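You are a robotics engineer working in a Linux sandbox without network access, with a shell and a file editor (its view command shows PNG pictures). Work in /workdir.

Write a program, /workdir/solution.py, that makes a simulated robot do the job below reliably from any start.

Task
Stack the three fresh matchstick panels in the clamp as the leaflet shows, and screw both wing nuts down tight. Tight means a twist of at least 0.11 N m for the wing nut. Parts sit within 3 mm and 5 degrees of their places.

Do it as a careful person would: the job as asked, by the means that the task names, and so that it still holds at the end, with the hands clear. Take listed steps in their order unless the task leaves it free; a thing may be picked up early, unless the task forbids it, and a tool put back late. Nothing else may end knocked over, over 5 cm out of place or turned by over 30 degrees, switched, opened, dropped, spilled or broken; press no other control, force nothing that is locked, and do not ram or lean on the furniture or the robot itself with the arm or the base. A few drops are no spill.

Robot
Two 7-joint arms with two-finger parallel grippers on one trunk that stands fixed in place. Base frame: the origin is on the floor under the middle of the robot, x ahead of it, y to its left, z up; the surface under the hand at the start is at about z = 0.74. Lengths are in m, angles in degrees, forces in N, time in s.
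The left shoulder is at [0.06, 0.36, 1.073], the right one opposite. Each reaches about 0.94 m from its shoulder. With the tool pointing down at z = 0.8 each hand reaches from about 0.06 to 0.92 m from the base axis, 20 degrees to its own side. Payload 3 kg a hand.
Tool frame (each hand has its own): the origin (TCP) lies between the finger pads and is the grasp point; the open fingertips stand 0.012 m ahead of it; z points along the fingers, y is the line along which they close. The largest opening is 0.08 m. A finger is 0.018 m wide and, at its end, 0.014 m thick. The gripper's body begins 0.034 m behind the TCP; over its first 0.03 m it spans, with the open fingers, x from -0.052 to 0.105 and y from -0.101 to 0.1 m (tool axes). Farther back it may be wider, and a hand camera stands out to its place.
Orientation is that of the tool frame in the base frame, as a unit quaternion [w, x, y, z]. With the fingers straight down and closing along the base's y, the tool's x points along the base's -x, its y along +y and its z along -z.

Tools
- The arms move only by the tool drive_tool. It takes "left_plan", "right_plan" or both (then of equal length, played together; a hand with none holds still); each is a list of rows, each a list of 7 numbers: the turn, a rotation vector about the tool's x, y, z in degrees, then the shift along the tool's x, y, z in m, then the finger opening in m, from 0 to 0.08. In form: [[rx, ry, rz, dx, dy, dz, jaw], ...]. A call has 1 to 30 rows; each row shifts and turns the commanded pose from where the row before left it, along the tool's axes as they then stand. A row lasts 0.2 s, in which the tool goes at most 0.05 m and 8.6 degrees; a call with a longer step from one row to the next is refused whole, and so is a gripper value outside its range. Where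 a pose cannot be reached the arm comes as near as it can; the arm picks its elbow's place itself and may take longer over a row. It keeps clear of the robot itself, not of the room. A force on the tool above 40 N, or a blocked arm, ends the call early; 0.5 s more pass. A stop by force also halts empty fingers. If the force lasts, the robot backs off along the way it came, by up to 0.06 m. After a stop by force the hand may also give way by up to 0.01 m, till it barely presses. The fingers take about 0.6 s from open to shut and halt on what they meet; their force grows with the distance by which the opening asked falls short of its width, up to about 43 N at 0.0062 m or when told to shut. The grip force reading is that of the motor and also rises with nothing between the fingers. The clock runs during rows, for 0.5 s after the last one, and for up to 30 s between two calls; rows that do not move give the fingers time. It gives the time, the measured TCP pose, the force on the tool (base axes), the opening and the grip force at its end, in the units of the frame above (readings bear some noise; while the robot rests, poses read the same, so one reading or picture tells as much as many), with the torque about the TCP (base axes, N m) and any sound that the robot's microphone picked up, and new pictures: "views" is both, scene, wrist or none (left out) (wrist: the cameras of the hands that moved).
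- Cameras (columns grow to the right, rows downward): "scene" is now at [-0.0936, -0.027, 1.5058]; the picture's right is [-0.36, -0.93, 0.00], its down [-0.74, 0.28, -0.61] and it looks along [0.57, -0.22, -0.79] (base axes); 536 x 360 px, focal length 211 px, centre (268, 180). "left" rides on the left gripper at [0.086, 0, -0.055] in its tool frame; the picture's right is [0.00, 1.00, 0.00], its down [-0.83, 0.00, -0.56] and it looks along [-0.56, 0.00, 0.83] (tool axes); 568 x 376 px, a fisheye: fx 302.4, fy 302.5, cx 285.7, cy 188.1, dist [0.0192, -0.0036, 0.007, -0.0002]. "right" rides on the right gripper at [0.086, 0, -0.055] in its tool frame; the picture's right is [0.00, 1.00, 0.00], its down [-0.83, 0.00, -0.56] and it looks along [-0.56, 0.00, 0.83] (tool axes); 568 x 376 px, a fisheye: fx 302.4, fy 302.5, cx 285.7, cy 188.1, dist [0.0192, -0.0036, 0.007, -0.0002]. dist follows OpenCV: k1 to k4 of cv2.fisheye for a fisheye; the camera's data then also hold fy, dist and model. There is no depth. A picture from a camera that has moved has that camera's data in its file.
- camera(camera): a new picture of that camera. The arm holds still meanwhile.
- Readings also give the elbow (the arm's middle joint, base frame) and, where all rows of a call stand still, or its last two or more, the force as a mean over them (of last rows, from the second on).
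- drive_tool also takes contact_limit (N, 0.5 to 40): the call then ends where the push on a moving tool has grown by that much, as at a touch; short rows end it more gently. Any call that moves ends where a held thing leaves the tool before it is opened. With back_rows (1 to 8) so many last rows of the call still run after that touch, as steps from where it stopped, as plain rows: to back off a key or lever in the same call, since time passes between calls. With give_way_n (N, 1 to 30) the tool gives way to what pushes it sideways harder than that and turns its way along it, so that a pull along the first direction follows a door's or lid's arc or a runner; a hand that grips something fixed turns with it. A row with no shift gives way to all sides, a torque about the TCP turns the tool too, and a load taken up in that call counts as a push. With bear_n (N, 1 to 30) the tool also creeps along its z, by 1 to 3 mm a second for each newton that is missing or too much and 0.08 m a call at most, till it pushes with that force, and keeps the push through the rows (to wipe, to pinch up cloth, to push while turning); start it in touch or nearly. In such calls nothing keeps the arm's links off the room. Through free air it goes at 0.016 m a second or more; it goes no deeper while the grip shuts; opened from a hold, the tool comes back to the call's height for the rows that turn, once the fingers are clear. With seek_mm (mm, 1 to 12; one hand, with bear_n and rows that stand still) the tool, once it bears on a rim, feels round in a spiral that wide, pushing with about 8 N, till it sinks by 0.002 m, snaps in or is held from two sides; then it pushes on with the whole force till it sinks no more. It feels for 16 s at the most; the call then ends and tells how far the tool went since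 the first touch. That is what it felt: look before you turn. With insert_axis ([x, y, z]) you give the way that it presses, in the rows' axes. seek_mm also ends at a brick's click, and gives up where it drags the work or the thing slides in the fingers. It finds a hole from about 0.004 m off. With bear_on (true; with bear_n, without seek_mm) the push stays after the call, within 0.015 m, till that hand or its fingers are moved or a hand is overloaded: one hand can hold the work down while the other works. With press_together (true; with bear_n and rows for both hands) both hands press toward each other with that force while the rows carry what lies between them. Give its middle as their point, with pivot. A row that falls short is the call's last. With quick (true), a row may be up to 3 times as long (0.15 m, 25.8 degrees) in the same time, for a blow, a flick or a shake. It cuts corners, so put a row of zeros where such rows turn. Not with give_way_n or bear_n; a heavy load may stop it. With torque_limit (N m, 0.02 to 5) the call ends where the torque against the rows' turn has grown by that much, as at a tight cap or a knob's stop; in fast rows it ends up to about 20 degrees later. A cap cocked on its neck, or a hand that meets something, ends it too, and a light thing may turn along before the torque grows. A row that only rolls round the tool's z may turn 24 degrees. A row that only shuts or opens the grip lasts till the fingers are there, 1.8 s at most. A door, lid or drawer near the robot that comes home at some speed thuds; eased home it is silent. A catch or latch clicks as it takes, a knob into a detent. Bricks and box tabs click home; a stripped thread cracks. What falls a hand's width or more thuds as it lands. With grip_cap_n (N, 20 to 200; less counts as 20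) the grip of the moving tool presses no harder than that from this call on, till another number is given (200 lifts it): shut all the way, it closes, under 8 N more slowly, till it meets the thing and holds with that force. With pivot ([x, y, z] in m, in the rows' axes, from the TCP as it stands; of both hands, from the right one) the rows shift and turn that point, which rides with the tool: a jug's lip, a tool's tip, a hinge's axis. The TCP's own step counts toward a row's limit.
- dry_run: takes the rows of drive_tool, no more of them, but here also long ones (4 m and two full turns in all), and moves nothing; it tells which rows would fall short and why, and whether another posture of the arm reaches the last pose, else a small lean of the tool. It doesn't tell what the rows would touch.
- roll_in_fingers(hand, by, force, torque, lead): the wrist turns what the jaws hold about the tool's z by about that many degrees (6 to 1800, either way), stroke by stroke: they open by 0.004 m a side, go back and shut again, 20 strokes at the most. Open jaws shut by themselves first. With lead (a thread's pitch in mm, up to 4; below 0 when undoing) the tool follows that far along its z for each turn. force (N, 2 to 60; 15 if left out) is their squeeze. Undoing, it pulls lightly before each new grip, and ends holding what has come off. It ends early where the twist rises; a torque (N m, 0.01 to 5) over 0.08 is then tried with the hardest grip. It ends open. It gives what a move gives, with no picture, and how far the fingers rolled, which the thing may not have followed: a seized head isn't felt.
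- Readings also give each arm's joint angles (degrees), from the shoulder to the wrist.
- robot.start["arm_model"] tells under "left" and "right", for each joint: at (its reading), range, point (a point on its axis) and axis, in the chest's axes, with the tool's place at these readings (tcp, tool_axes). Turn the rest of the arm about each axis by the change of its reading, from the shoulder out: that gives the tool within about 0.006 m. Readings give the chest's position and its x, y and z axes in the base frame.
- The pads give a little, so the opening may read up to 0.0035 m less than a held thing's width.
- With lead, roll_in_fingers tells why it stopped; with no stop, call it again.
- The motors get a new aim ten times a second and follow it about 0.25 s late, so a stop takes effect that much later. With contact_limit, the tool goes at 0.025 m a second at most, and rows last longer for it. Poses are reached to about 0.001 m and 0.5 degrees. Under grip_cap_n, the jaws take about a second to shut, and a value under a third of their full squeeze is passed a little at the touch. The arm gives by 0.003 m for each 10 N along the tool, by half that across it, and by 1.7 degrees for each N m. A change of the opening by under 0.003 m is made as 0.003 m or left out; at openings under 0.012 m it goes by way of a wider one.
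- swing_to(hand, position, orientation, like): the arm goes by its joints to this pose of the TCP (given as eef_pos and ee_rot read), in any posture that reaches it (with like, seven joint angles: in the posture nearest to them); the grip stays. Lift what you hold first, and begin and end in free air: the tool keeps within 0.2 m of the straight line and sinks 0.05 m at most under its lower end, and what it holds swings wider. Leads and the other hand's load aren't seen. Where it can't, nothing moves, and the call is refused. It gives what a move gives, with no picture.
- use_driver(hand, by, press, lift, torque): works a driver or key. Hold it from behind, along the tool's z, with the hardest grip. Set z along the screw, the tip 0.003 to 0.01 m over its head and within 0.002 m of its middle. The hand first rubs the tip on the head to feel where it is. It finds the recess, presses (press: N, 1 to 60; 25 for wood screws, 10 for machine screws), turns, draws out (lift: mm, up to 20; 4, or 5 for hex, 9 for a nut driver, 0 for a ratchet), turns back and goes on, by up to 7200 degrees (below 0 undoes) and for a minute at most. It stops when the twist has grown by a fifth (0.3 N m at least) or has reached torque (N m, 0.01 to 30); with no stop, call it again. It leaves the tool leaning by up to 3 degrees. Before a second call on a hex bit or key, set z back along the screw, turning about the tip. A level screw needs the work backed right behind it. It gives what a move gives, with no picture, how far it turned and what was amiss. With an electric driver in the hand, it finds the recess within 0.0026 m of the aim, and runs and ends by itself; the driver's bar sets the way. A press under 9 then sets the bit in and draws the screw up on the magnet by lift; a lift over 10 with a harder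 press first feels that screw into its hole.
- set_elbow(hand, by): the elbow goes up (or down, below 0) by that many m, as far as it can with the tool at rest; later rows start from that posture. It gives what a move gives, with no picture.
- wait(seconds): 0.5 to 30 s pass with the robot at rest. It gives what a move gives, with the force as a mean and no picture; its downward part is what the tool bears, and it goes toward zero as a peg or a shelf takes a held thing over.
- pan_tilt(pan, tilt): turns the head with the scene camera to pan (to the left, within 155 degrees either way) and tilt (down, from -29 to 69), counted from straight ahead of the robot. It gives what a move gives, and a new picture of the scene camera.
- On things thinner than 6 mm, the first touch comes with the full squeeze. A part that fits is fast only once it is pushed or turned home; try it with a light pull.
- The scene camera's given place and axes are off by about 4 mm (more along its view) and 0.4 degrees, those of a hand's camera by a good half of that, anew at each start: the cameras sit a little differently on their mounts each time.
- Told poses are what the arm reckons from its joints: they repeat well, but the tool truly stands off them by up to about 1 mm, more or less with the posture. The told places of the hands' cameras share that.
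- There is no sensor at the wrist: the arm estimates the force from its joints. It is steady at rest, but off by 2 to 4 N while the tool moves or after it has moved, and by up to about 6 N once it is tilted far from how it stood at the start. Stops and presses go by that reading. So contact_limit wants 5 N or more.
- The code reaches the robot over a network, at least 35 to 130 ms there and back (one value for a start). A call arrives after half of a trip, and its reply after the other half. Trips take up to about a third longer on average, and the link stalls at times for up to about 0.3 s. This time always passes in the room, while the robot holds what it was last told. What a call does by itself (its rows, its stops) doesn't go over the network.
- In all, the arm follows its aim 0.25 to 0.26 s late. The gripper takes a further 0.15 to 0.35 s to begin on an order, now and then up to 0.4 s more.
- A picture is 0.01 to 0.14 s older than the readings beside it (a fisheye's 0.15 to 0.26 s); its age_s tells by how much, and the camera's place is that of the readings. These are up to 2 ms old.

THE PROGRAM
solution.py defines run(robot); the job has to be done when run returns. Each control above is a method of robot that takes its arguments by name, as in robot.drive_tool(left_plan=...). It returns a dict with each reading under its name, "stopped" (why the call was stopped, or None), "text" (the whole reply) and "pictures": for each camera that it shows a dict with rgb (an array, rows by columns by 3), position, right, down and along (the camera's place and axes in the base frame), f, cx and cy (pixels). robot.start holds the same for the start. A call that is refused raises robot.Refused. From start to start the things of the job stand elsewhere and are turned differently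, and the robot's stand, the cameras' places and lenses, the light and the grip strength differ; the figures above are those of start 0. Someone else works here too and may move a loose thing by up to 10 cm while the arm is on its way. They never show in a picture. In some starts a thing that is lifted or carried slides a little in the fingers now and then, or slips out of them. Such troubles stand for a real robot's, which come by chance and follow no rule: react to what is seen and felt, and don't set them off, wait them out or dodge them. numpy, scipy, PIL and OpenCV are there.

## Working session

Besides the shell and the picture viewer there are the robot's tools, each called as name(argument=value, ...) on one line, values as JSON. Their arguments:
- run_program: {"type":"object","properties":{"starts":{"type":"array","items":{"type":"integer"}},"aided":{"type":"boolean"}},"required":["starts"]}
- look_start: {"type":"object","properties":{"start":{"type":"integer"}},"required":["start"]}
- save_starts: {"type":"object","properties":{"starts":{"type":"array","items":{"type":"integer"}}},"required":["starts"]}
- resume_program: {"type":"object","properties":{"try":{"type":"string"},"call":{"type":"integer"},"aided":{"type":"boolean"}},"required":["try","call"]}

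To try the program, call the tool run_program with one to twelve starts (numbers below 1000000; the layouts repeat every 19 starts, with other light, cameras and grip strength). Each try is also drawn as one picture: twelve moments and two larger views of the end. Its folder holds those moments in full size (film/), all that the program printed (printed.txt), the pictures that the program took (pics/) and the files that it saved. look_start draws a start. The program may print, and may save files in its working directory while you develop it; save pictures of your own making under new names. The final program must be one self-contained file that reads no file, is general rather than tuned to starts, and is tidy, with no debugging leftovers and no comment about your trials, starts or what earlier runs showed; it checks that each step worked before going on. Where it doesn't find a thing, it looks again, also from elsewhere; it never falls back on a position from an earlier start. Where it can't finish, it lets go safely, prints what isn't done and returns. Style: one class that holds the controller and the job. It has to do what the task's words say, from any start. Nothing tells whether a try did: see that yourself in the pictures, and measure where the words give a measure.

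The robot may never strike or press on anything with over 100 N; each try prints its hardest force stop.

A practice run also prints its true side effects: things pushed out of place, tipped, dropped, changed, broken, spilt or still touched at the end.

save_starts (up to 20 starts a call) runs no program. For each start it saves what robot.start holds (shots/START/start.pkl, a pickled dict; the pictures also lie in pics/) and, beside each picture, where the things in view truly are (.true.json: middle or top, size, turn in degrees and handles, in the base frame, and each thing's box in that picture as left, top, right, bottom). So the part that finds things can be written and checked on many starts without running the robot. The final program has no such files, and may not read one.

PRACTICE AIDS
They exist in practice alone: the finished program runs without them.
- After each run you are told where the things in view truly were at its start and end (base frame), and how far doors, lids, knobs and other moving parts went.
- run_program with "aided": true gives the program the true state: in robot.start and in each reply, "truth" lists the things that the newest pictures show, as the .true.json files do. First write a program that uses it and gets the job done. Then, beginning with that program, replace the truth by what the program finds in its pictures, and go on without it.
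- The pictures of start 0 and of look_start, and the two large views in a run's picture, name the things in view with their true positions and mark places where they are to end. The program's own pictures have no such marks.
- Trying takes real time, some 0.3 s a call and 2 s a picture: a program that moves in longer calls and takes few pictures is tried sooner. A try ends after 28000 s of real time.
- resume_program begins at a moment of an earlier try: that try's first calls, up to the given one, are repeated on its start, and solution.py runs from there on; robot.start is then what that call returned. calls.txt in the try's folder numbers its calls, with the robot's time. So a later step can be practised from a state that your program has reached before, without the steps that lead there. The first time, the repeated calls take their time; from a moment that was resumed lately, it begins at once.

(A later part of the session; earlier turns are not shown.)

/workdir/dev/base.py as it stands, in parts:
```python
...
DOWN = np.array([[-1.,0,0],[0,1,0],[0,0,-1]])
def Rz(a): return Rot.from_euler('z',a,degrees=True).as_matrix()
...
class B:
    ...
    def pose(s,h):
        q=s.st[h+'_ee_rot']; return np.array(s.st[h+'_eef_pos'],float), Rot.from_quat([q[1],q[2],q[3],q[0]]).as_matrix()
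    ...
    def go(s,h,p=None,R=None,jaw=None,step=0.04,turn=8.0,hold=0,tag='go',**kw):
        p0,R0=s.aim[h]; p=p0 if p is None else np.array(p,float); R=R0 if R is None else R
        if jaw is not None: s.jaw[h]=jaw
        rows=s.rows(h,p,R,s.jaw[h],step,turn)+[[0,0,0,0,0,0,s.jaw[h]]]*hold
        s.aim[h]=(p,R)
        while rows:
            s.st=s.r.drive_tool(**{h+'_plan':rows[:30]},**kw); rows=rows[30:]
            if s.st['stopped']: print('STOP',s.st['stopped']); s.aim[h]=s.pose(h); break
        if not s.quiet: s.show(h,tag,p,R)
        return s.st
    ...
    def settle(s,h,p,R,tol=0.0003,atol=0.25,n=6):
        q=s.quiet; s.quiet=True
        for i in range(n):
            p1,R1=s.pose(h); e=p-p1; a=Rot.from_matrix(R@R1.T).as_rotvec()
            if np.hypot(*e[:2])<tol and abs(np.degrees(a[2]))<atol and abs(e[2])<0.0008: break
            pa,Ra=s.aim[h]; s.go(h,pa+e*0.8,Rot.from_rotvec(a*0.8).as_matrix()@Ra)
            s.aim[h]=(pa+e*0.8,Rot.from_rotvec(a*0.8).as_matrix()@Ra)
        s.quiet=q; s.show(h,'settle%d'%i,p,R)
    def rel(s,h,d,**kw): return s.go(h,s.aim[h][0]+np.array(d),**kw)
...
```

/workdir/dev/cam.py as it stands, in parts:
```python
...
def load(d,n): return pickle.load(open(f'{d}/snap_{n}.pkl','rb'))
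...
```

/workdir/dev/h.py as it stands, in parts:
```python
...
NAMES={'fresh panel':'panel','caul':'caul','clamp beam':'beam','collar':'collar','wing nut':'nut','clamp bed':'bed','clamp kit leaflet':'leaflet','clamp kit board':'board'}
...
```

```bash
cd /workdir && cat > dev/e12.py <<'EOF'
def run(robot):
    b=B(robot); h='right'; b.quiet=True; b.jaw[h]=0.0
    p0,R0=b.pose(h); p0=np.array([0.5385,-0.1821,0.8715]); R0=Rz(89.6)@DOWN
    b.show=lambda *a:None
    for dx,dy,da in [(2.5,0,0),(0,2.5,0),(-2,-2,0),(2,1,0.7),(0,0,1.5),(-2,2,-1)]:
        p=p0+[dx/1e3,dy/1e3,0]; R=Rz(da)@R0
        b.go(h,p,R); b.settle(h,p,R,tol=0.0003,atol=0.2); q0,r0=b.pose(h)
        b.rel(h,[0,0,-0.003]); t0=b.st['clock']
        st=b.st=robot.drive_tool(right_plan=[[0,0,0,0,0,0,0.0]]*3,bear_n=8,seek_mm=4,views='wrist'); q1,r1=b.pose(h); b.aim[h]=b.pose(h)
        print((dx,dy,da),'start',np.round((q0-p0)*1e3,1),'%.2f'%np.degrees(Rot.from_matrix(r0@R0.T).as_rotvec()[2]),'end',np.round((q1-p0)*1e3,1),'%.2f'%np.degrees(Rot.from_matrix(r1@R0.T).as_rotvec()[2]),st['right_wrist_force'],st['stopped'],'%.1fs'%(st['clock']-t0),[ (t['centre'],t['tilt']) for t in st.get('truth') or [] if t['name']=='caul' and abs(t['centre'][1]+.17)<.02])
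        print('   ',[l for l in st['text'].split('\n') if ':' not in l[:22] or 'seek' in l or 'felt' in l][:3])
        b.rel(h,[0,0,p0[2]-b.aim[h][0][2]],step=0.01)
EOF
cat dev/base.py dev/e12.py > solution.py
```

```text
(no output)
```

resume_program(try="007_start0", call=47, aided=true)

```text
start 0: the program ran to its end; ended at 145 s after 56 calls; force stops 0; side effects: clamp caul is still touched; picture: runs/018_start0/film.png
truly, at the start (base frame, m): fresh panel middle [0.614, 0.065, 0.766], turned -90.0 degrees; caul middle [0.534, -0.41, 0.767], turned -90.0 degrees; fresh panel middle [0.524, 0.065, 0.766], turned -90.0 degrees; caul middle [0.444, -0.41, 0.767], turned -90.0 degrees; fresh panel middle [0.434, 0.065, 0.766], turned -90.0 degrees; clamp beam middle [0.609, -0.5, 0.761], turned -89.0 degrees; collar middle [0.636, -0.229, 0.757], turned 120.0 degrees; collar middle [0.706, -0.312, 0.745], turned 169.0 degrees; wing nut middle [0.345, -0.172, 0.748], turned 90.0 degrees; wing nut middle [0.378, -0.234, 0.762], turned 47.0 degrees; clamp bed middle [0.539, -0.17, 0.803], turned -90.0 degrees; clamp kit board middle [0.524, -0.17, 0.751], turned -90.0 degrees; clamp kit leaflet middle [0.834, -0.187, 0.873], turned -84.0 degrees
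truly, at the end (base frame, m): fresh panel middle [0.614, 0.065, 0.766], turned -90.0 degrees; caul middle [0.534, -0.41, 0.767], turned -90.0 degrees; fresh panel middle [0.524, 0.065, 0.766], turned -90.0 degrees; caul middle [0.536, -0.17, 0.865], turned -90.0 degrees; fresh panel middle [0.53, -0.169, 0.778], turned -90.0 degrees; clamp beam middle [0.609, -0.5, 0.761], turned -89.0 degrees; collar middle [0.636, -0.229, 0.757], turned 120.0 degrees; collar middle [0.706, -0.312, 0.745], turned 169.0 degrees; wing nut middle [0.345, -0.172, 0.748], turned 90.0 degrees; wing nut middle [0.378, -0.234, 0.762], turned 47.0 degrees; clamp bed middle [0.532, -0.17, 0.807], turned -90.0 degrees; clamp kit board middle [0.524, -0.17, 0.751], turned -90.0 degrees; clamp kit leaflet middle [0.834, -0.187, 0.873], turned -84.0 degrees
rs again, or is held from two sides; the commanded pose is now the measured one 4.4s [([0.54, -0.17, 0.847], 10)]
    ["right joints allow a turn about the tool's z of: [230.0, -180.0]", 'the right tool went since the first touch: [-0.0008, -0.0018, -0.0145]', 'stopped in row 3 (right hand): it sank and bears again, or is held from two sides; the commanded pose is now the measured one']
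(0, 2.5, 0) start [ 0.1  2.3 -0.2] -0.09 end [ -0.6   0.1 -54. ] 0.48 [-0.1, -1.5, 1.6] None 9.0s [([0.538, -0.17, 0.81], 3)]
    ["right joints allow a turn about the tool's z of: [230.0, -180.0]", 'the right tool went since the first touch: [-0.001, -0.0008, -0.0467]']
(-2, -2, 0) start [-2.2 -1.9  0. ] -0.09 end [ -3.1  -0.8 -75.2] 0.08 [0.4, -2.8, 4.0] stopped in row 3 (right hand): it sank and bears again, or is held from two sides; the commanded pose is now the measured one 11.8s [([0.535, -0.171, 0.788], 2)]
    ["right joints allow a turn about the tool's z of: [230.0, -180.0]", 'the right tool went since the first touch: [0.0, -0.0003, -0.005]', 'stopped in row 3 (right hand): it sank and bears again, or is held from two sides; the commanded pose is now the measured one']
(2, 1, 0.7) start [1.9 0.9 0.3] 0.80 end [ -0.6   0.8 -75.1] 1.21 [0.7, -0.6, 2.3] stopped in row 3 (right hand): it sank and bears again, or is held from two sides; the commanded pose is now the measured one 9.0s [([0.538, -0.169, 0.788], 1)]
    ["right joints allow a turn about the tool's z of: [230.0, -180.0]", 'the right tool went since the first touch: [-0.0023, -0.0003, -0.0398]', 'stopped in row 3 (right hand): it sank and bears again, or is held from two sides; the commanded pose is now the measured one']
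(0, 0, 1.5) start [-0.4 -0.2  0.6] 1.37 end [ -2.7   0.1 -74.9] -0.33 [-0.1, -0.2, 8.6] None 8.4s [([0.536, -0.171, 0.789], 1)]
    ["right joints allow a turn about the tool's z of: [220.0, -180.0]", 'the right tool went since the first touch: [-0.0029, -0.0001, -0.0742]']
(-2, 2, -1) start [-2.1  2.  -0.6] -0.81 end [ -2.4   0.3 -18.7] -0.25 [1.1, -1.0, 4.4] stopped in row 3 (right hand): it sank and bears again, or is held from two sides; the commanded pose is now the measured one 3.6s [([0.536, -0.17, 0.846], 6)]
    ["right joints allow a turn about the tool's z of: [230.0, -180.0]", 'the right tool went since the first touch: [-0.0002, -0.0013, -0.008]', 'stopped in row 3 (right hand): it sank and bears again, or is held from two sides; the commanded pose is now the measured one']
```

```bash
cd /workdir && cat > dev/e12.py <<'EOF'
def run(robot):
    b=B(robot); h='right'; b.quiet=True; b.jaw[h]=0.0
    p0,R0=b.pose(h); print(p0)
    b.show=lambda *a:None
    import builtins
    for dx,dy in [(0,0),(1,0),(-1,0),(0,1),(0,-1),(1.7,0),(-1.7,0),(0,1.7),(0,-1.7),(2.5,0),(-2.5,0),(0,2.5),(0,-2.5),(0,0)]:
        p=p0+[dx/1e3,dy/1e3,0]; R=R0
        b.go(h,p,R); b.settle(h,p,R,tol=0.0003,atol=2); q0,r0=b.pose(h)
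        st=b.rel(h,[0,0,-0.012],step=0.003,contact_limit=6); q1,r1=b.pose(h)
        print((dx,dy),'start',np.round((q0-p0)*1e3,1),'end',np.round((q1-p0)*1e3,1),st['right_wrist_force'],'blocked' if st['stopped'] else '',[ (t['centre'],t['tilt']) for t in st.get('truth') or [] if t['name']==NAME and t['centre'][2]>0.845])
        b.rel(h,[0,0,p0[2]-b.aim[h][0][2]],step=0.005)
NAME='collar'
EOF
sed -i "s/print('STOP',s.st\['stopped'\]); //" dev/base.py; cat dev/base.py dev/e12.py > solution.py
```

```text
(no output)
```

resume_program(try="008_start0", call=172, aided=true)

```text
start 0: the program ran to its end; ended at 257 s after 69 calls; force stops 5, the hardest at 47 N; side effects: none; picture: runs/019_start0/film.png
truly, at the start (base frame, m): fresh panel middle [0.614, 0.065, 0.766], turned -90.0 degrees; caul middle [0.534, -0.41, 0.767], turned -90.0 degrees; fresh panel middle [0.524, 0.065, 0.766], turned -90.0 degrees; caul middle [0.444, -0.41, 0.767], turned -90.0 degrees; fresh panel middle [0.434, 0.065, 0.766], turned -90.0 degrees; clamp beam middle [0.609, -0.5, 0.761], turned -89.0 degrees; collar middle [0.636, -0.229, 0.757], turned 120.0 degrees; collar middle [0.706, -0.312, 0.745], turned 169.0 degrees; wing nut middle [0.345, -0.172, 0.748], turned 90.0 degrees; wing nut middle [0.378, -0.234, 0.762], turned 47.0 degrees; clamp bed middle [0.539, -0.17, 0.803], turned -90.0 degrees; clamp kit board middle [0.524, -0.17, 0.751], turned -90.0 degrees; clamp kit leaflet middle [0.834, -0.187, 0.873], turned -84.0 degrees
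truly, at the end (base frame, m): fresh panel middle [0.538, -0.171, 0.809], turned -90.0 degrees; caul middle [0.538, -0.171, 0.8], turned -90.0 degrees; fresh panel middle [0.538, -0.171, 0.791], turned -90.0 degrees; caul middle [0.539, -0.171, 0.782], turned -90.0 degrees; fresh panel middle [0.539, -0.169, 0.774], turned -90.0 degrees; clamp beam middle [0.538, -0.171, 0.821], turned -90.0 degrees; collar middle [0.636, -0.229, 0.757], turned 120.0 degrees; collar middle [0.706, -0.312, 0.745], turned 169.0 degrees; wing nut middle [0.345, -0.172, 0.748], turned 90.0 degrees; wing nut middle [0.378, -0.234, 0.762], turned 47.0 degrees; clamp bed middle [0.539, -0.17, 0.803], turned -90.0 degrees; clamp kit board middle [0.524, -0.17, 0.751], turned -90.0 degrees; clamp kit leaflet middle [0.834, -0.187, 0.873], turned -84.0 degrees
[ 0.5395 -0.2419  0.8724]
(0, 0) start [0.  0.  0.1] end [ 0.   0.3 -5.7] [1.0, 0.4, 2.6] blocked []
(1, 0) start [ 1.  -0.3 -0.1] end [ 1.2  0.  -5.7] [0.6, -0.9, 2.1] blocked []
(-1, 0) start [-0.8  0.2 -0.1] end [-1.   0.4 -5.6] [1.5, -1.2, 2.3] blocked []
(0, 1) start [-0.2  0.9 -0.1] end [-0.1  1.  -5.6] [-0.9, -2.2, 3.8] blocked []
(0, -1) start [ 0.1 -0.9 -0.1] end [ 0.1 -1.3 -5.3] [0.2, -1.2, 2.1] blocked []
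(1.7, 0) start [ 1.7  0.3 -0.3] end [ 2.   0.3 -5.6] [0.8, -3.2, 3.3] blocked []
(-1.7, 0) start [-1.7 -0.1  0.3] end [-1.6 -0.4 -5.4] [1.0, -1.3, 2.1] blocked []
(0, 1.7) start [-0.6  2.   0. ] end [-0.5  1.4 -5.5] [1.3, -3.0, 3.5] blocked []
(0, -1.7) start [ 0.2 -1.5 -0.3] end [ 0.1 -1.7 -5.4] [-1.0, -1.2, 1.2] blocked []
(2.5, 0) start [ 2.5 -0.2 -0.8] end [ 2.6 -0.2 -5.5] [-1.0, -0.6, 2.2] blocked []
(-2.5, 0) start [-2.7  0.2  0.3] end [-2.4  0.1 -5.6] [-0.6, -2.1, 1.5] blocked []
(0, 2.5) start [-0.1  2.3 -0.2] end [-0.2  2.5 -5.6] [0.6, -2.1, 1.8] blocked []
(0, -2.5) start [ 0.2 -2.3 -0.2] end [ 0.  -2.1 -5.6] [-1.9, -0.2, 2.6] blocked []
(0, 0) start [0.  0.3 0. ] end [-0.3 -0.1 -5.7] [-0.2, -1.4, 4.5] blocked []
```

```bash
cd /workdir && sed -i "s/NAME='collar'/NAME='wing nut'/" dev/e12.py; cat dev/base.py dev/e12.py > solution.py
```

```text
(no output)
```

resume_program(try="008_start0", call=225, aided=true)

```text
start 0: the program ran to its end; ended at 316 s after 82 calls; force stops 5, the hardest at 47 N; side effects: clamp nut is still touched; picture: runs/020_start0/film.png
truly, at the start (base frame, m): fresh panel middle [0.614, 0.065, 0.766], turned -90.0 degrees; caul middle [0.534, -0.41, 0.767], turned -90.0 degrees; fresh panel middle [0.524, 0.065, 0.766], turned -90.0 degrees; caul middle [0.444, -0.41, 0.767], turned -90.0 degrees; fresh panel middle [0.434, 0.065, 0.766], turned -90.0 degrees; clamp beam middle [0.609, -0.5, 0.761], turned -89.0 degrees; collar middle [0.636, -0.229, 0.757], turned 120.0 degrees; collar middle [0.706, -0.312, 0.745], turned 169.0 degrees; wing nut middle [0.345, -0.172, 0.748], turned 90.0 degrees; wing nut middle [0.378, -0.234, 0.762], turned 47.0 degrees; clamp bed middle [0.539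, -0.17, 0.803], turned -90.0 degrees; clamp kit board middle [0.524, -0.17, 0.751], turned -90.0 degrees; clamp kit leaflet middle [0.834, -0.187, 0.873], turned -84.0 degrees
truly, at the end (base frame, m): fresh panel middle [0.539, -0.17, 0.809], turned -90.0 degrees; caul middle [0.539, -0.17, 0.8], turned -90.0 degrees; fresh panel middle [0.539, -0.171, 0.791], turned -90.0 degrees; caul middle [0.539, -0.171, 0.782], turned -90.0 degrees; fresh panel middle [0.54, -0.169, 0.774], turned -90.0 degrees; clamp beam middle [0.538, -0.169, 0.821], turned -90.0 degrees; collar middle [0.636, -0.229, 0.757], turned 120.0 degrees; collar middle [0.539, -0.098, 0.836], turned 169.0 degrees; wing nut middle [0.345, -0.172, 0.748], turned 90.0 degrees; wing nut middle [0.54, -0.242, 0.869], turned 170.0 degrees; clamp bed middle [0.539, -0.17, 0.803], turned -90.0 degrees; clamp kit board middle [0.524, -0.17, 0.751], turned -90.0 degrees; clamp kit leaflet middle [0.834, -0.187, 0.873], turned -84.0 degrees
[ 0.5401 -0.2414  0.8725]
(0, 0) start [0.  0.  0.1] end [-0.2 -0.1 -3.5] [-1.1, -1.8, 1.4] blocked [([0.54, -0.242, 0.864], 2)]
(1, 0) start [ 1.  -0.3  0.6] end [ 1.  -0.5 -4. ] [0.1, -1.6, 1.4] blocked [([0.541, -0.243, 0.864], 3)]
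(-1, 0) start [-1.   0.  -0.1] end [-1.5  0.3 -9.8] [1.7, -0.2, 2.4] blocked [([0.539, -0.242, 0.858], 0)]
(0, 1) start [-0.7  2.2 -0.2] end [-0.5  2.2 -3.3] [-0.9, -2.0, 2.8] blocked [([0.54, -0.24, 0.864], 1)]
(0, -1) start [-0.2 -1.2 -0.1] end [-0.1 -0.6 -3.9] [-0.1, -2.5, 2.3] blocked [([0.54, -0.243, 0.864], 1)]
(1.7, 0) start [1.9 0.5 0.4] end [ 2.2  0.4 -3.6] [-0.2, -0.6, 2.2] blocked [([0.543, -0.242, 0.864], 2)]
(-1.7, 0) start [-1.7  0.1  0.3] end [ -1.5  -0.1 -10. ] [-0.5, -1.7, 2.8] blocked [([0.539, -0.242, 0.858], 0)]
(0, 1.7) start [ 0.   1.6 -0.4] end [-0.1  2.3 -3.8] [0.7, -0.7, 4.2] blocked [([0.54, -0.24, 0.864], 0)]
(0, -1.7) start [ 0.2 -1.6 -0.4] end [ 0.  -1.3 -3.8] [1.6, -1.0, 0.9] blocked [([0.54, -0.243, 0.865], 1)]
(2.5, 0) start [ 2.5 -0.1 -0.1] end [ 2.6 -0.1 -4.1] [0.4, -0.6, 1.9] blocked [([0.543, -0.242, 0.864], 2)]
(-2.5, 0) start [-2.6  0.1  0.3] end [-1.8 -0.2 -9.9] [1.8, 2.0, 4.7]  [([0.538, -0.242, 0.858], 0)]
(0, 2.5) start [-0.1  2.3  0.6] end [-0.4  2.8 -3.9] [0.5, -0.4, 2.5] blocked [([0.54, -0.239, 0.865], 0)]
(0, -2.5) start [ 0.  -2.6  0. ] end [-0.2 -3.1 -4. ] [-0.1, -1.9, 0.3] blocked [([0.54, -0.245, 0.865], 1)]
(0, 0) start [ 0.2 -0.1  0.3] end [-0.4 -0.6 -4.6] [-1.0, -1.5, 2.7] blocked [([0.54, -0.243, 0.864], 2)]
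```

```bash
cd /workdir && sed -i "s/NAME='wing nut'/NAME='collar'/" dev/e12.py; cat dev/base.py dev/e12.py > solution.py
```

```text
(no output)
```

resume_program(try="008_start0", call=198, aided=true)

```text
start 0: the program ran to its end; ended at 295 s after 88 calls; force stops 0; side effects: clamp collar is still touched; picture: runs/021_start0/film.png
truly, at the start (base frame, m): fresh panel middle [0.614, 0.065, 0.766], turned -90.0 degrees; caul middle [0.534, -0.41, 0.767], turned -90.0 degrees; fresh panel middle [0.524, 0.065, 0.766], turned -90.0 degrees; caul middle [0.444, -0.41, 0.767], turned -90.0 degrees; fresh panel middle [0.434, 0.065, 0.766], turned -90.0 degrees; clamp beam middle [0.609, -0.5, 0.761], turned -89.0 degrees; collar middle [0.636, -0.229, 0.757], turned 120.0 degrees; collar middle [0.706, -0.312, 0.745], turned 169.0 degrees; wing nut middle [0.345, -0.172, 0.748], turned 90.0 degrees; wing nut middle [0.378, -0.234, 0.762], turned 47.0 degrees; clamp bed middle [0.539, -0.17, 0.803], turned -90.0 degrees; clamp kit board middle [0.524, -0.17, 0.751], turned -90.0 degrees; clamp kit leaflet middle [0.834, -0.187, 0.873], turned -84.0 degrees
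truly, at the end (base frame, m): fresh panel middle [0.538, -0.171, 0.809], turned -90.0 degrees; caul middle [0.538, -0.171, 0.8], turned -90.0 degrees; fresh panel middle [0.538, -0.171, 0.791], turned -90.0 degrees; caul middle [0.539, -0.171, 0.782], turned -90.0 degrees; fresh panel middle [0.539, -0.169, 0.774], turned -90.0 degrees; clamp beam middle [0.538, -0.171, 0.821], turned -90.0 degrees; collar middle [0.636, -0.229, 0.757], turned 120.0 degrees; collar middle [0.54, -0.099, 0.864], turned 159.0 degrees; wing nut middle [0.345, -0.172, 0.748], turned 90.0 degrees; wing nut middle [0.378, -0.234, 0.762], turned 47.0 degrees; clamp bed middle [0.539, -0.17, 0.803], turned -90.0 degrees; clamp kit board middle [0.524, -0.17, 0.751], turned -90.0 degrees; clamp kit leaflet middle [0.834, -0.187, 0.873], turned -84.0 degrees
[ 0.5389 -0.0981  0.8721]
(0, 0) start [0. 0. 0.] end [  0.1   0.3 -11.7] [-0.3, -0.9, 2.9]  [([0.539, -0.099, 0.852], 179)]
(1, 0) start [0.9 0.2 0.7] end [ 0.7  0.3 -4.9] [-1.2, -1.9, 2.4] blocked [([0.54, -0.098, 0.859], 178)]
(-1, 0) start [-1.4  0.1  0.2] end [ -0.7   0.1 -11.8] [-1.0, -2.1, 1.9]  [([0.539, -0.099, 0.852], 178)]
(0, 1) start [ 0.   0.4 -0.4] end [ -0.1   0.8 -12.7] [0.1, -1.5, 1.9]  [([0.539, -0.098, 0.851], 178)]
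(0, -1) start [ 0.2 -1.   0.3] end [ -0.2   0.  -11.3] [0.1, 1.8, 3.2]  [([0.539, -0.099, 0.852], 178)]
(1.7, 0) start [ 1.9  0.  -0.1] end [ 1.5  0.3 -4.5] [1.0, -1.9, 2.5] blocked [([0.541, -0.099, 0.859], 177)]
(-1.7, 0) start [-1.   0.6  0.1] end [ -1.3   0.1 -11.7] [1.1, -1.1, 3.4]  [([0.538, -0.099, 0.852], 178)]
(0, 1.7) start [-0.6  2.5  0.3] end [-0.3  2.3 -4.3] [0.1, -1.1, 1.7] blocked [([0.539, -0.097, 0.859], 178)]
(0, -1.7) start [-0.1 -1.6  0.6] end [ 0.4 -1.8 -4.2] [-0.2, -0.3, 3.5] blocked [([0.539, -0.1, 0.86], 177)]
(2.5, 0) start [ 2.3 -0.3 -0.1] end [ 2.6  0.1 -4.9] [-0.4, -2.2, 2.0] blocked [([0.542, -0.099, 0.859], 173)]
(-2.5, 0) start [-2.6  1.   0. ] end [-2.2  1.  -4. ] [0.5, 0.2, 2.7] blocked [([0.537, -0.098, 0.86], 174)]
(0, 2.5) start [-0.2  2.4  0. ] end [ 0.   2.4 -4.5] [0.6, -1.8, 2.4] blocked [([0.54, -0.096, 0.86], 174)]
(0, -2.5) start [ 0.4 -2.   0.2] end [ 0.5 -1.5 -4.7] [0.5, -0.9, 2.5] blocked [([0.54, -0.1, 0.86], 174)]
(0, 0) start [ 0.2  0.2 -0.2] end [ -0.2   0.4 -12.1] [-2.1, -0.6, 3.9]  [([0.539, -0.099, 0.852], 173)]
```

```bash
cd /workdir && cat > dev/e13.py <<'EOF'
def run(robot):
    b=B(robot); h='right'; b.quiet=True; b.jaw[h]=0.0
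    p0,R0=b.pose(h); p0=p0+[-0.0017,0,0]
    b.show=lambda *a:None
    for dx,dy in [(2,0),(0,2),(-2,-1),(3,-2),(-1,3),(0,0)]:
        p=p0+[dx/1e3,dy/1e3,0]; R=R0
        b.go(h,p,R); b.settle(h,p,R,tol=0.0005,atol=2); q0,r0=b.pose(h)
        b.rel(h,[0,0,-0.003]); t0=b.st['clock']
        st=b.st=robot.drive_tool(right_plan=[[0,0,0,0,0,0,0.0]]*3,bear_n=5,seek_mm=4,views='wrist'); q1,r1=b.pose(h); b.aim[h]=b.pose(h)
        print((dx,dy),'start',np.round((q0-p0)*1e3,1),'end',np.round((q1-p0)*1e3,1),st['right_wrist_force'],(st['stopped'] or '')[30:70],'%.1fs'%(st['clock']-t0),[ (t['name'][-3:],t['centre'],t['tilt']) for t in st.get('truth') or [] if t['name'] in('wing nut','clamp bed') and t['centre'][2]>0.8])
        b.rel(h,[0,0,p0[2]-b.aim[h][0][2]],step=0.005)
EOF
cat dev/base.py dev/e13.py > solution.py
```

```text
(no output)
```

resume_program(try="008_start0", call=225, aided=true)

```text
start 0: the program ran to its end; ended at 287 s after 28 calls; force stops 0; side effects: clamp nut is still touched; picture: runs/022_start0/film.png
truly, at the start (base frame, m): fresh panel middle [0.614, 0.065, 0.766], turned -90.0 degrees; caul middle [0.534, -0.41, 0.767], turned -90.0 degrees; fresh panel middle [0.524, 0.065, 0.766], turned -90.0 degrees; caul middle [0.444, -0.41, 0.767], turned -90.0 degrees; fresh panel middle [0.434, 0.065, 0.766], turned -90.0 degrees; clamp beam middle [0.609, -0.5, 0.761], turned -89.0 degrees; collar middle [0.636, -0.229, 0.757], turned 120.0 degrees; collar middle [0.706, -0.312, 0.745], turned 169.0 degrees; wing nut middle [0.345, -0.172, 0.748], turned 90.0 degrees; wing nut middle [0.378, -0.234, 0.762], turned 47.0 degrees; clamp bed middle [0.539, -0.17, 0.803], turned -90.0 degrees; clamp kit board middle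 [0.524, -0.17, 0.751], turned -90.0 degrees; clamp kit leaflet middle [0.834, -0.187, 0.873], turned -84.0 degrees
truly, at the end (base frame, m): fresh panel middle [0.539, -0.169, 0.809], turned -90.0 degrees; caul middle [0.539, -0.169, 0.8], turned -90.0 degrees; fresh panel middle [0.539, -0.17, 0.791], turned -90.0 degrees; caul middle [0.539, -0.17, 0.782], turned -90.0 degrees; fresh panel middle [0.539, -0.168, 0.774], turned -90.0 degrees; clamp beam middle [0.539, -0.169, 0.821], turned -90.0 degrees; collar middle [0.636, -0.229, 0.757], turned 120.0 degrees; collar middle [0.539, -0.097, 0.836], turned 167.0 degrees; wing nut middle [0.345, -0.172, 0.748], turned 90.0 degrees; wing nut middle [0.539, -0.242, 0.867], turned 172.0 degrees; clamp bed middle [0.539, -0.169, 0.803], turned -90.0 degrees; clamp kit board middle [0.524, -0.17, 0.751], turned -90.0 degrees; clamp kit leaflet middle [0.834, -0.187, 0.873], turned -84.0 degrees
(2, 0) start [ 1.7 -0.1  0.1] end [ 1.5 -0.2 -9.6] [0.4, -0.1, 4.1]  it sank and bears again, or is held fro 2.8s [('nut', [0.539, -0.242, 0.858], 0), ('bed', [0.539, -0.17, 0.803], 0)]
(0, 2) start [-0.1  1.8 -0.3] end [ 0.8 -0.4 -9.7] [-1.2, 0.0, 3.8]  it sank and bears again, or is held fro 4.2s [('nut', [0.539, -0.242, 0.858], 0), ('bed', [0.539, -0.17, 0.803], 0)]
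(-2, -1) start [-2.1 -0.7 -0.4] end [-0.1  0.  -9.8] [0.6, -0.5, 2.1]  it sank and bears again, or is held fro 4.1s [('nut', [0.539, -0.242, 0.858], 0), ('bed', [0.539, -0.17, 0.803], 0)]
(3, -2) start [ 2.9 -1.7 -0.2] end [ 0.4  0.1 -9.8] [0.7, -1.9, 1.8]  it sank and bears again, or is held fro 5.2s [('nut', [0.539, -0.242, 0.858], 0), ('bed', [0.539, -0.17, 0.803], 0)]
(-1, 3) start [-1.   3.  -0.3] end [ -0.3   0.8 -10. ] [-0.2, -1.6, 2.8]  it sank and bears again, or is held fro 4.5s [('nut', [0.539, -0.241, 0.858], 0), ('bed', [0.539, -0.169, 0.803], 0)]
(0, 0) start [-0.3  0.4 -0.1] end [ 0.1  0.7 -9.7] [-1.2, -0.7, 3.3]  it sank and bears again, or is held fro 5.4s [('nut', [0.539, -0.241, 0.858], 0), ('bed', [0.539, -0.169, 0.803], 0)]
```

```bash
cd /workdir/dev && cat > t12.py <<'EOF'
from h import *
for s in range(18):
    d=pickle.load(open(f'/workdir/data/{s}.pkl','rb')); T={}
    for v in d['views']+[d['start']]:
        for t in v['truth']: T[(t['name'],round(t['centre'][0],2),round(t['centre'][1],2))]=t
    T=list(T.values()); oth=[t for t in T if t['name'] not in NAMES]; bed=[t for t in T if t['name']=='clamp bed'][0]['centre']
    out=[]
    for t in T:
        if NAMES.get(t['name']) in('beam','collar','nut','caul','panel') and oth:
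            o=min(oth,key=lambda o:np.hypot(*(np.array(o['centre'])-t['centre'])[:2])); out.append((np.hypot(*(np.array(o['centre'])-t['centre'])[:2]),NAMES[t['name']],o['name'],o['size'],np.array(o['centre'])-bed))
    m=min(out,key=lambda o:o[0]); print(s,len(oth),'%.3f'%m[0],*m[1:], sorted({o['name'] for o in oth}) if s<1 else '')
print([ (v['tag'],np.round(v['pic']['position'],2),np.round(v['pic']['along'],2)) for v in d['views'] if 'near' in v['tag']][:4])
EOF
python3 t12.py; cat t8.py
```

```text
0 7 0.246 beam beech block [0.19, 0.12, 0.028] [ 0.09 -0.57 -0.05] ['beech block', 'burnisher', 'oil bottle', 'rubbing cork', 'stain bottle', 'wax brush', 'wax tin']
1 7 0.253 beam beech block [0.19, 0.12, 0.028] [ 0.1  -0.57 -0.05] 
2 7 0.322 caul burnisher [0.022, 0.022, 0.078] [-0.1  -0.56 -0.02] 
3 7 0.244 beam beech block [0.19, 0.12, 0.028] [ 0.09 -0.57 -0.05] 
4 6 0.322 caul burnisher [0.022, 0.022, 0.078] [-0.1  -0.56 -0.02] 
5 7 0.250 beam beech block [0.19, 0.12, 0.028] [ 0.09 -0.57 -0.05] 
6 7 0.322 caul burnisher [0.022, 0.022, 0.078] [-0.1  -0.56 -0.02] 
7 7 0.322 caul burnisher [0.022, 0.022, 0.078] [-0.1  -0.56 -0.02] 
8 7 0.322 caul burnisher [0.022, 0.022, 0.078] [-0.1  -0.56 -0.02] 
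9 7 0.322 caul burnisher [0.022, 0.022, 0.078] [-0.1  -0.56 -0.02] 
10 7 0.322 caul burnisher [0.022, 0.022, 0.078] [-0.1  -0.56 -0.02] 
11 6 0.322 caul burnisher [0.022, 0.022, 0.078] [-0.1  -0.56 -0.02] 
12 7 0.281 beam beech block [0.19, 0.12, 0.028] [ 0.09 -0.57 -0.05] 
13 7 0.322 caul burnisher [0.022, 0.022, 0.078] [-0.1  -0.56 -0.02] 
14 7 0.283 beam beech block [0.19, 0.12, 0.028] [ 0.09 -0.57 -0.05] 
15 7 0.250 beam beech block [0.19, 0.12, 0.028] [ 0.1  -0.57 -0.05] 
16 7 0.322 caul burnisher [0.022, 0.022, 0.078] [-0.1  -0.56 -0.02] 
17 6 0.322 caul burnisher [0.022, 0.022, 0.078] [-0.1  -0.56 -0.02] 
[('near clamp beam', array([ 0.49, -0.51,  0.94]), array([ 0.56,  0.  , -0.83])), ('near clamp beam', array([ 0.49, -0.41,  0.94]), array([ 0.56, -0.  , -0.83])), ('near collar', array([ 0.46, -0.37,  0.94]), array([ 0.56, -0.  , -0.83])), ('near collar', array([ 0.46, -0.27,  0.94]), array([ 0.56, -0.  , -0.83]))]
from h import *
ims=[]
for s in map(int,sys.argv[1:]):
    j,V,things=loadset(s); S=[v for v in V if v.tag=='survey']; bed=[p for k,p,t in things if k=='bed'][0]
    for h in HANDS: j.fit('bed',bed,[v for v in V if v.hand==h and v.tag in('bed','survey')],(.005,.005,.0005,.1,.1,2),reaches=(12,8,5,3,2,2),calibrate=True)
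    j.board=j.find_board(S); L=j.find_leaflet(S)
    wedge=np.array([(x,y,z) for y in(-.22,.22) for x,z in((-.003,0),(.196,0),(.0965,.275))]); H=[(L,j.planes(wedge))]+[(bed,p) for p in j.models['bed'].planes]
    def near(k,p): return min([(np.linalg.norm((p-q)[:2,3]),i) for i,(kk,q,t) in enumerate(things) if kk==k])
    def desc(k,p,i):
        q,t=things[i][1:]; tl=j.tilt(p); tt=t['tilt']
        if k=='collar': tl=min(tl,180-tl); tt=tt%180
        return '%.1f z%.1f t%.0f'%(np.linalg.norm((p-q)[:2,3])*1e3,(p-q)[2,3]*1e3,tl-tt)+(' y%.0f'%((j.yaw(p)-j.yaw(q)+90)%180-90) if k=='nut' else '')
    print(s,end=' '); t0=time.time()
    for k in ROUND:
        bad=[]
        for a,p in j.candidates(k,S,j.board[:2,3]+(0.03,0),(0.3,0.55),hiders=H[:1],count=4):
            d,i=near(k,p); vs=sorted(S,key=lambda v:np.linalg.norm(v.told[:3,3]-p[:3,3]))[:4]
            P,sc=j.orient(k,p[:3,3],vs,H)
            if d>0.02: bad.append(sc); continue
            vs=sorted([v for v in V if v.tag.startswith('near') and k in v.tag],key=lambda v:np.linalg.norm(v.tool[:3,3]-p[:3,3]-[-.02,0,.13]))[:2]
            P2,sc2=j.orient(k,P[:3,3],vs,H)
            print('|',k[0],'%.2f'%sc,desc(k,P,i),'> %.2f'%sc2,desc(k,P2,i),end=' ')
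            j.fit(k,P2,vs,(1e-4,)*3+(.1,)*3,(3,),H); ims.append(overlay(j,j.dbg[0][0],P2,200,pad=8))
        print('X%.2f'%max(bad,default=0),end='')
    print(' %.0fs'%(time.time()-t0))
sheet(ims,10,'dev/a.png')
```

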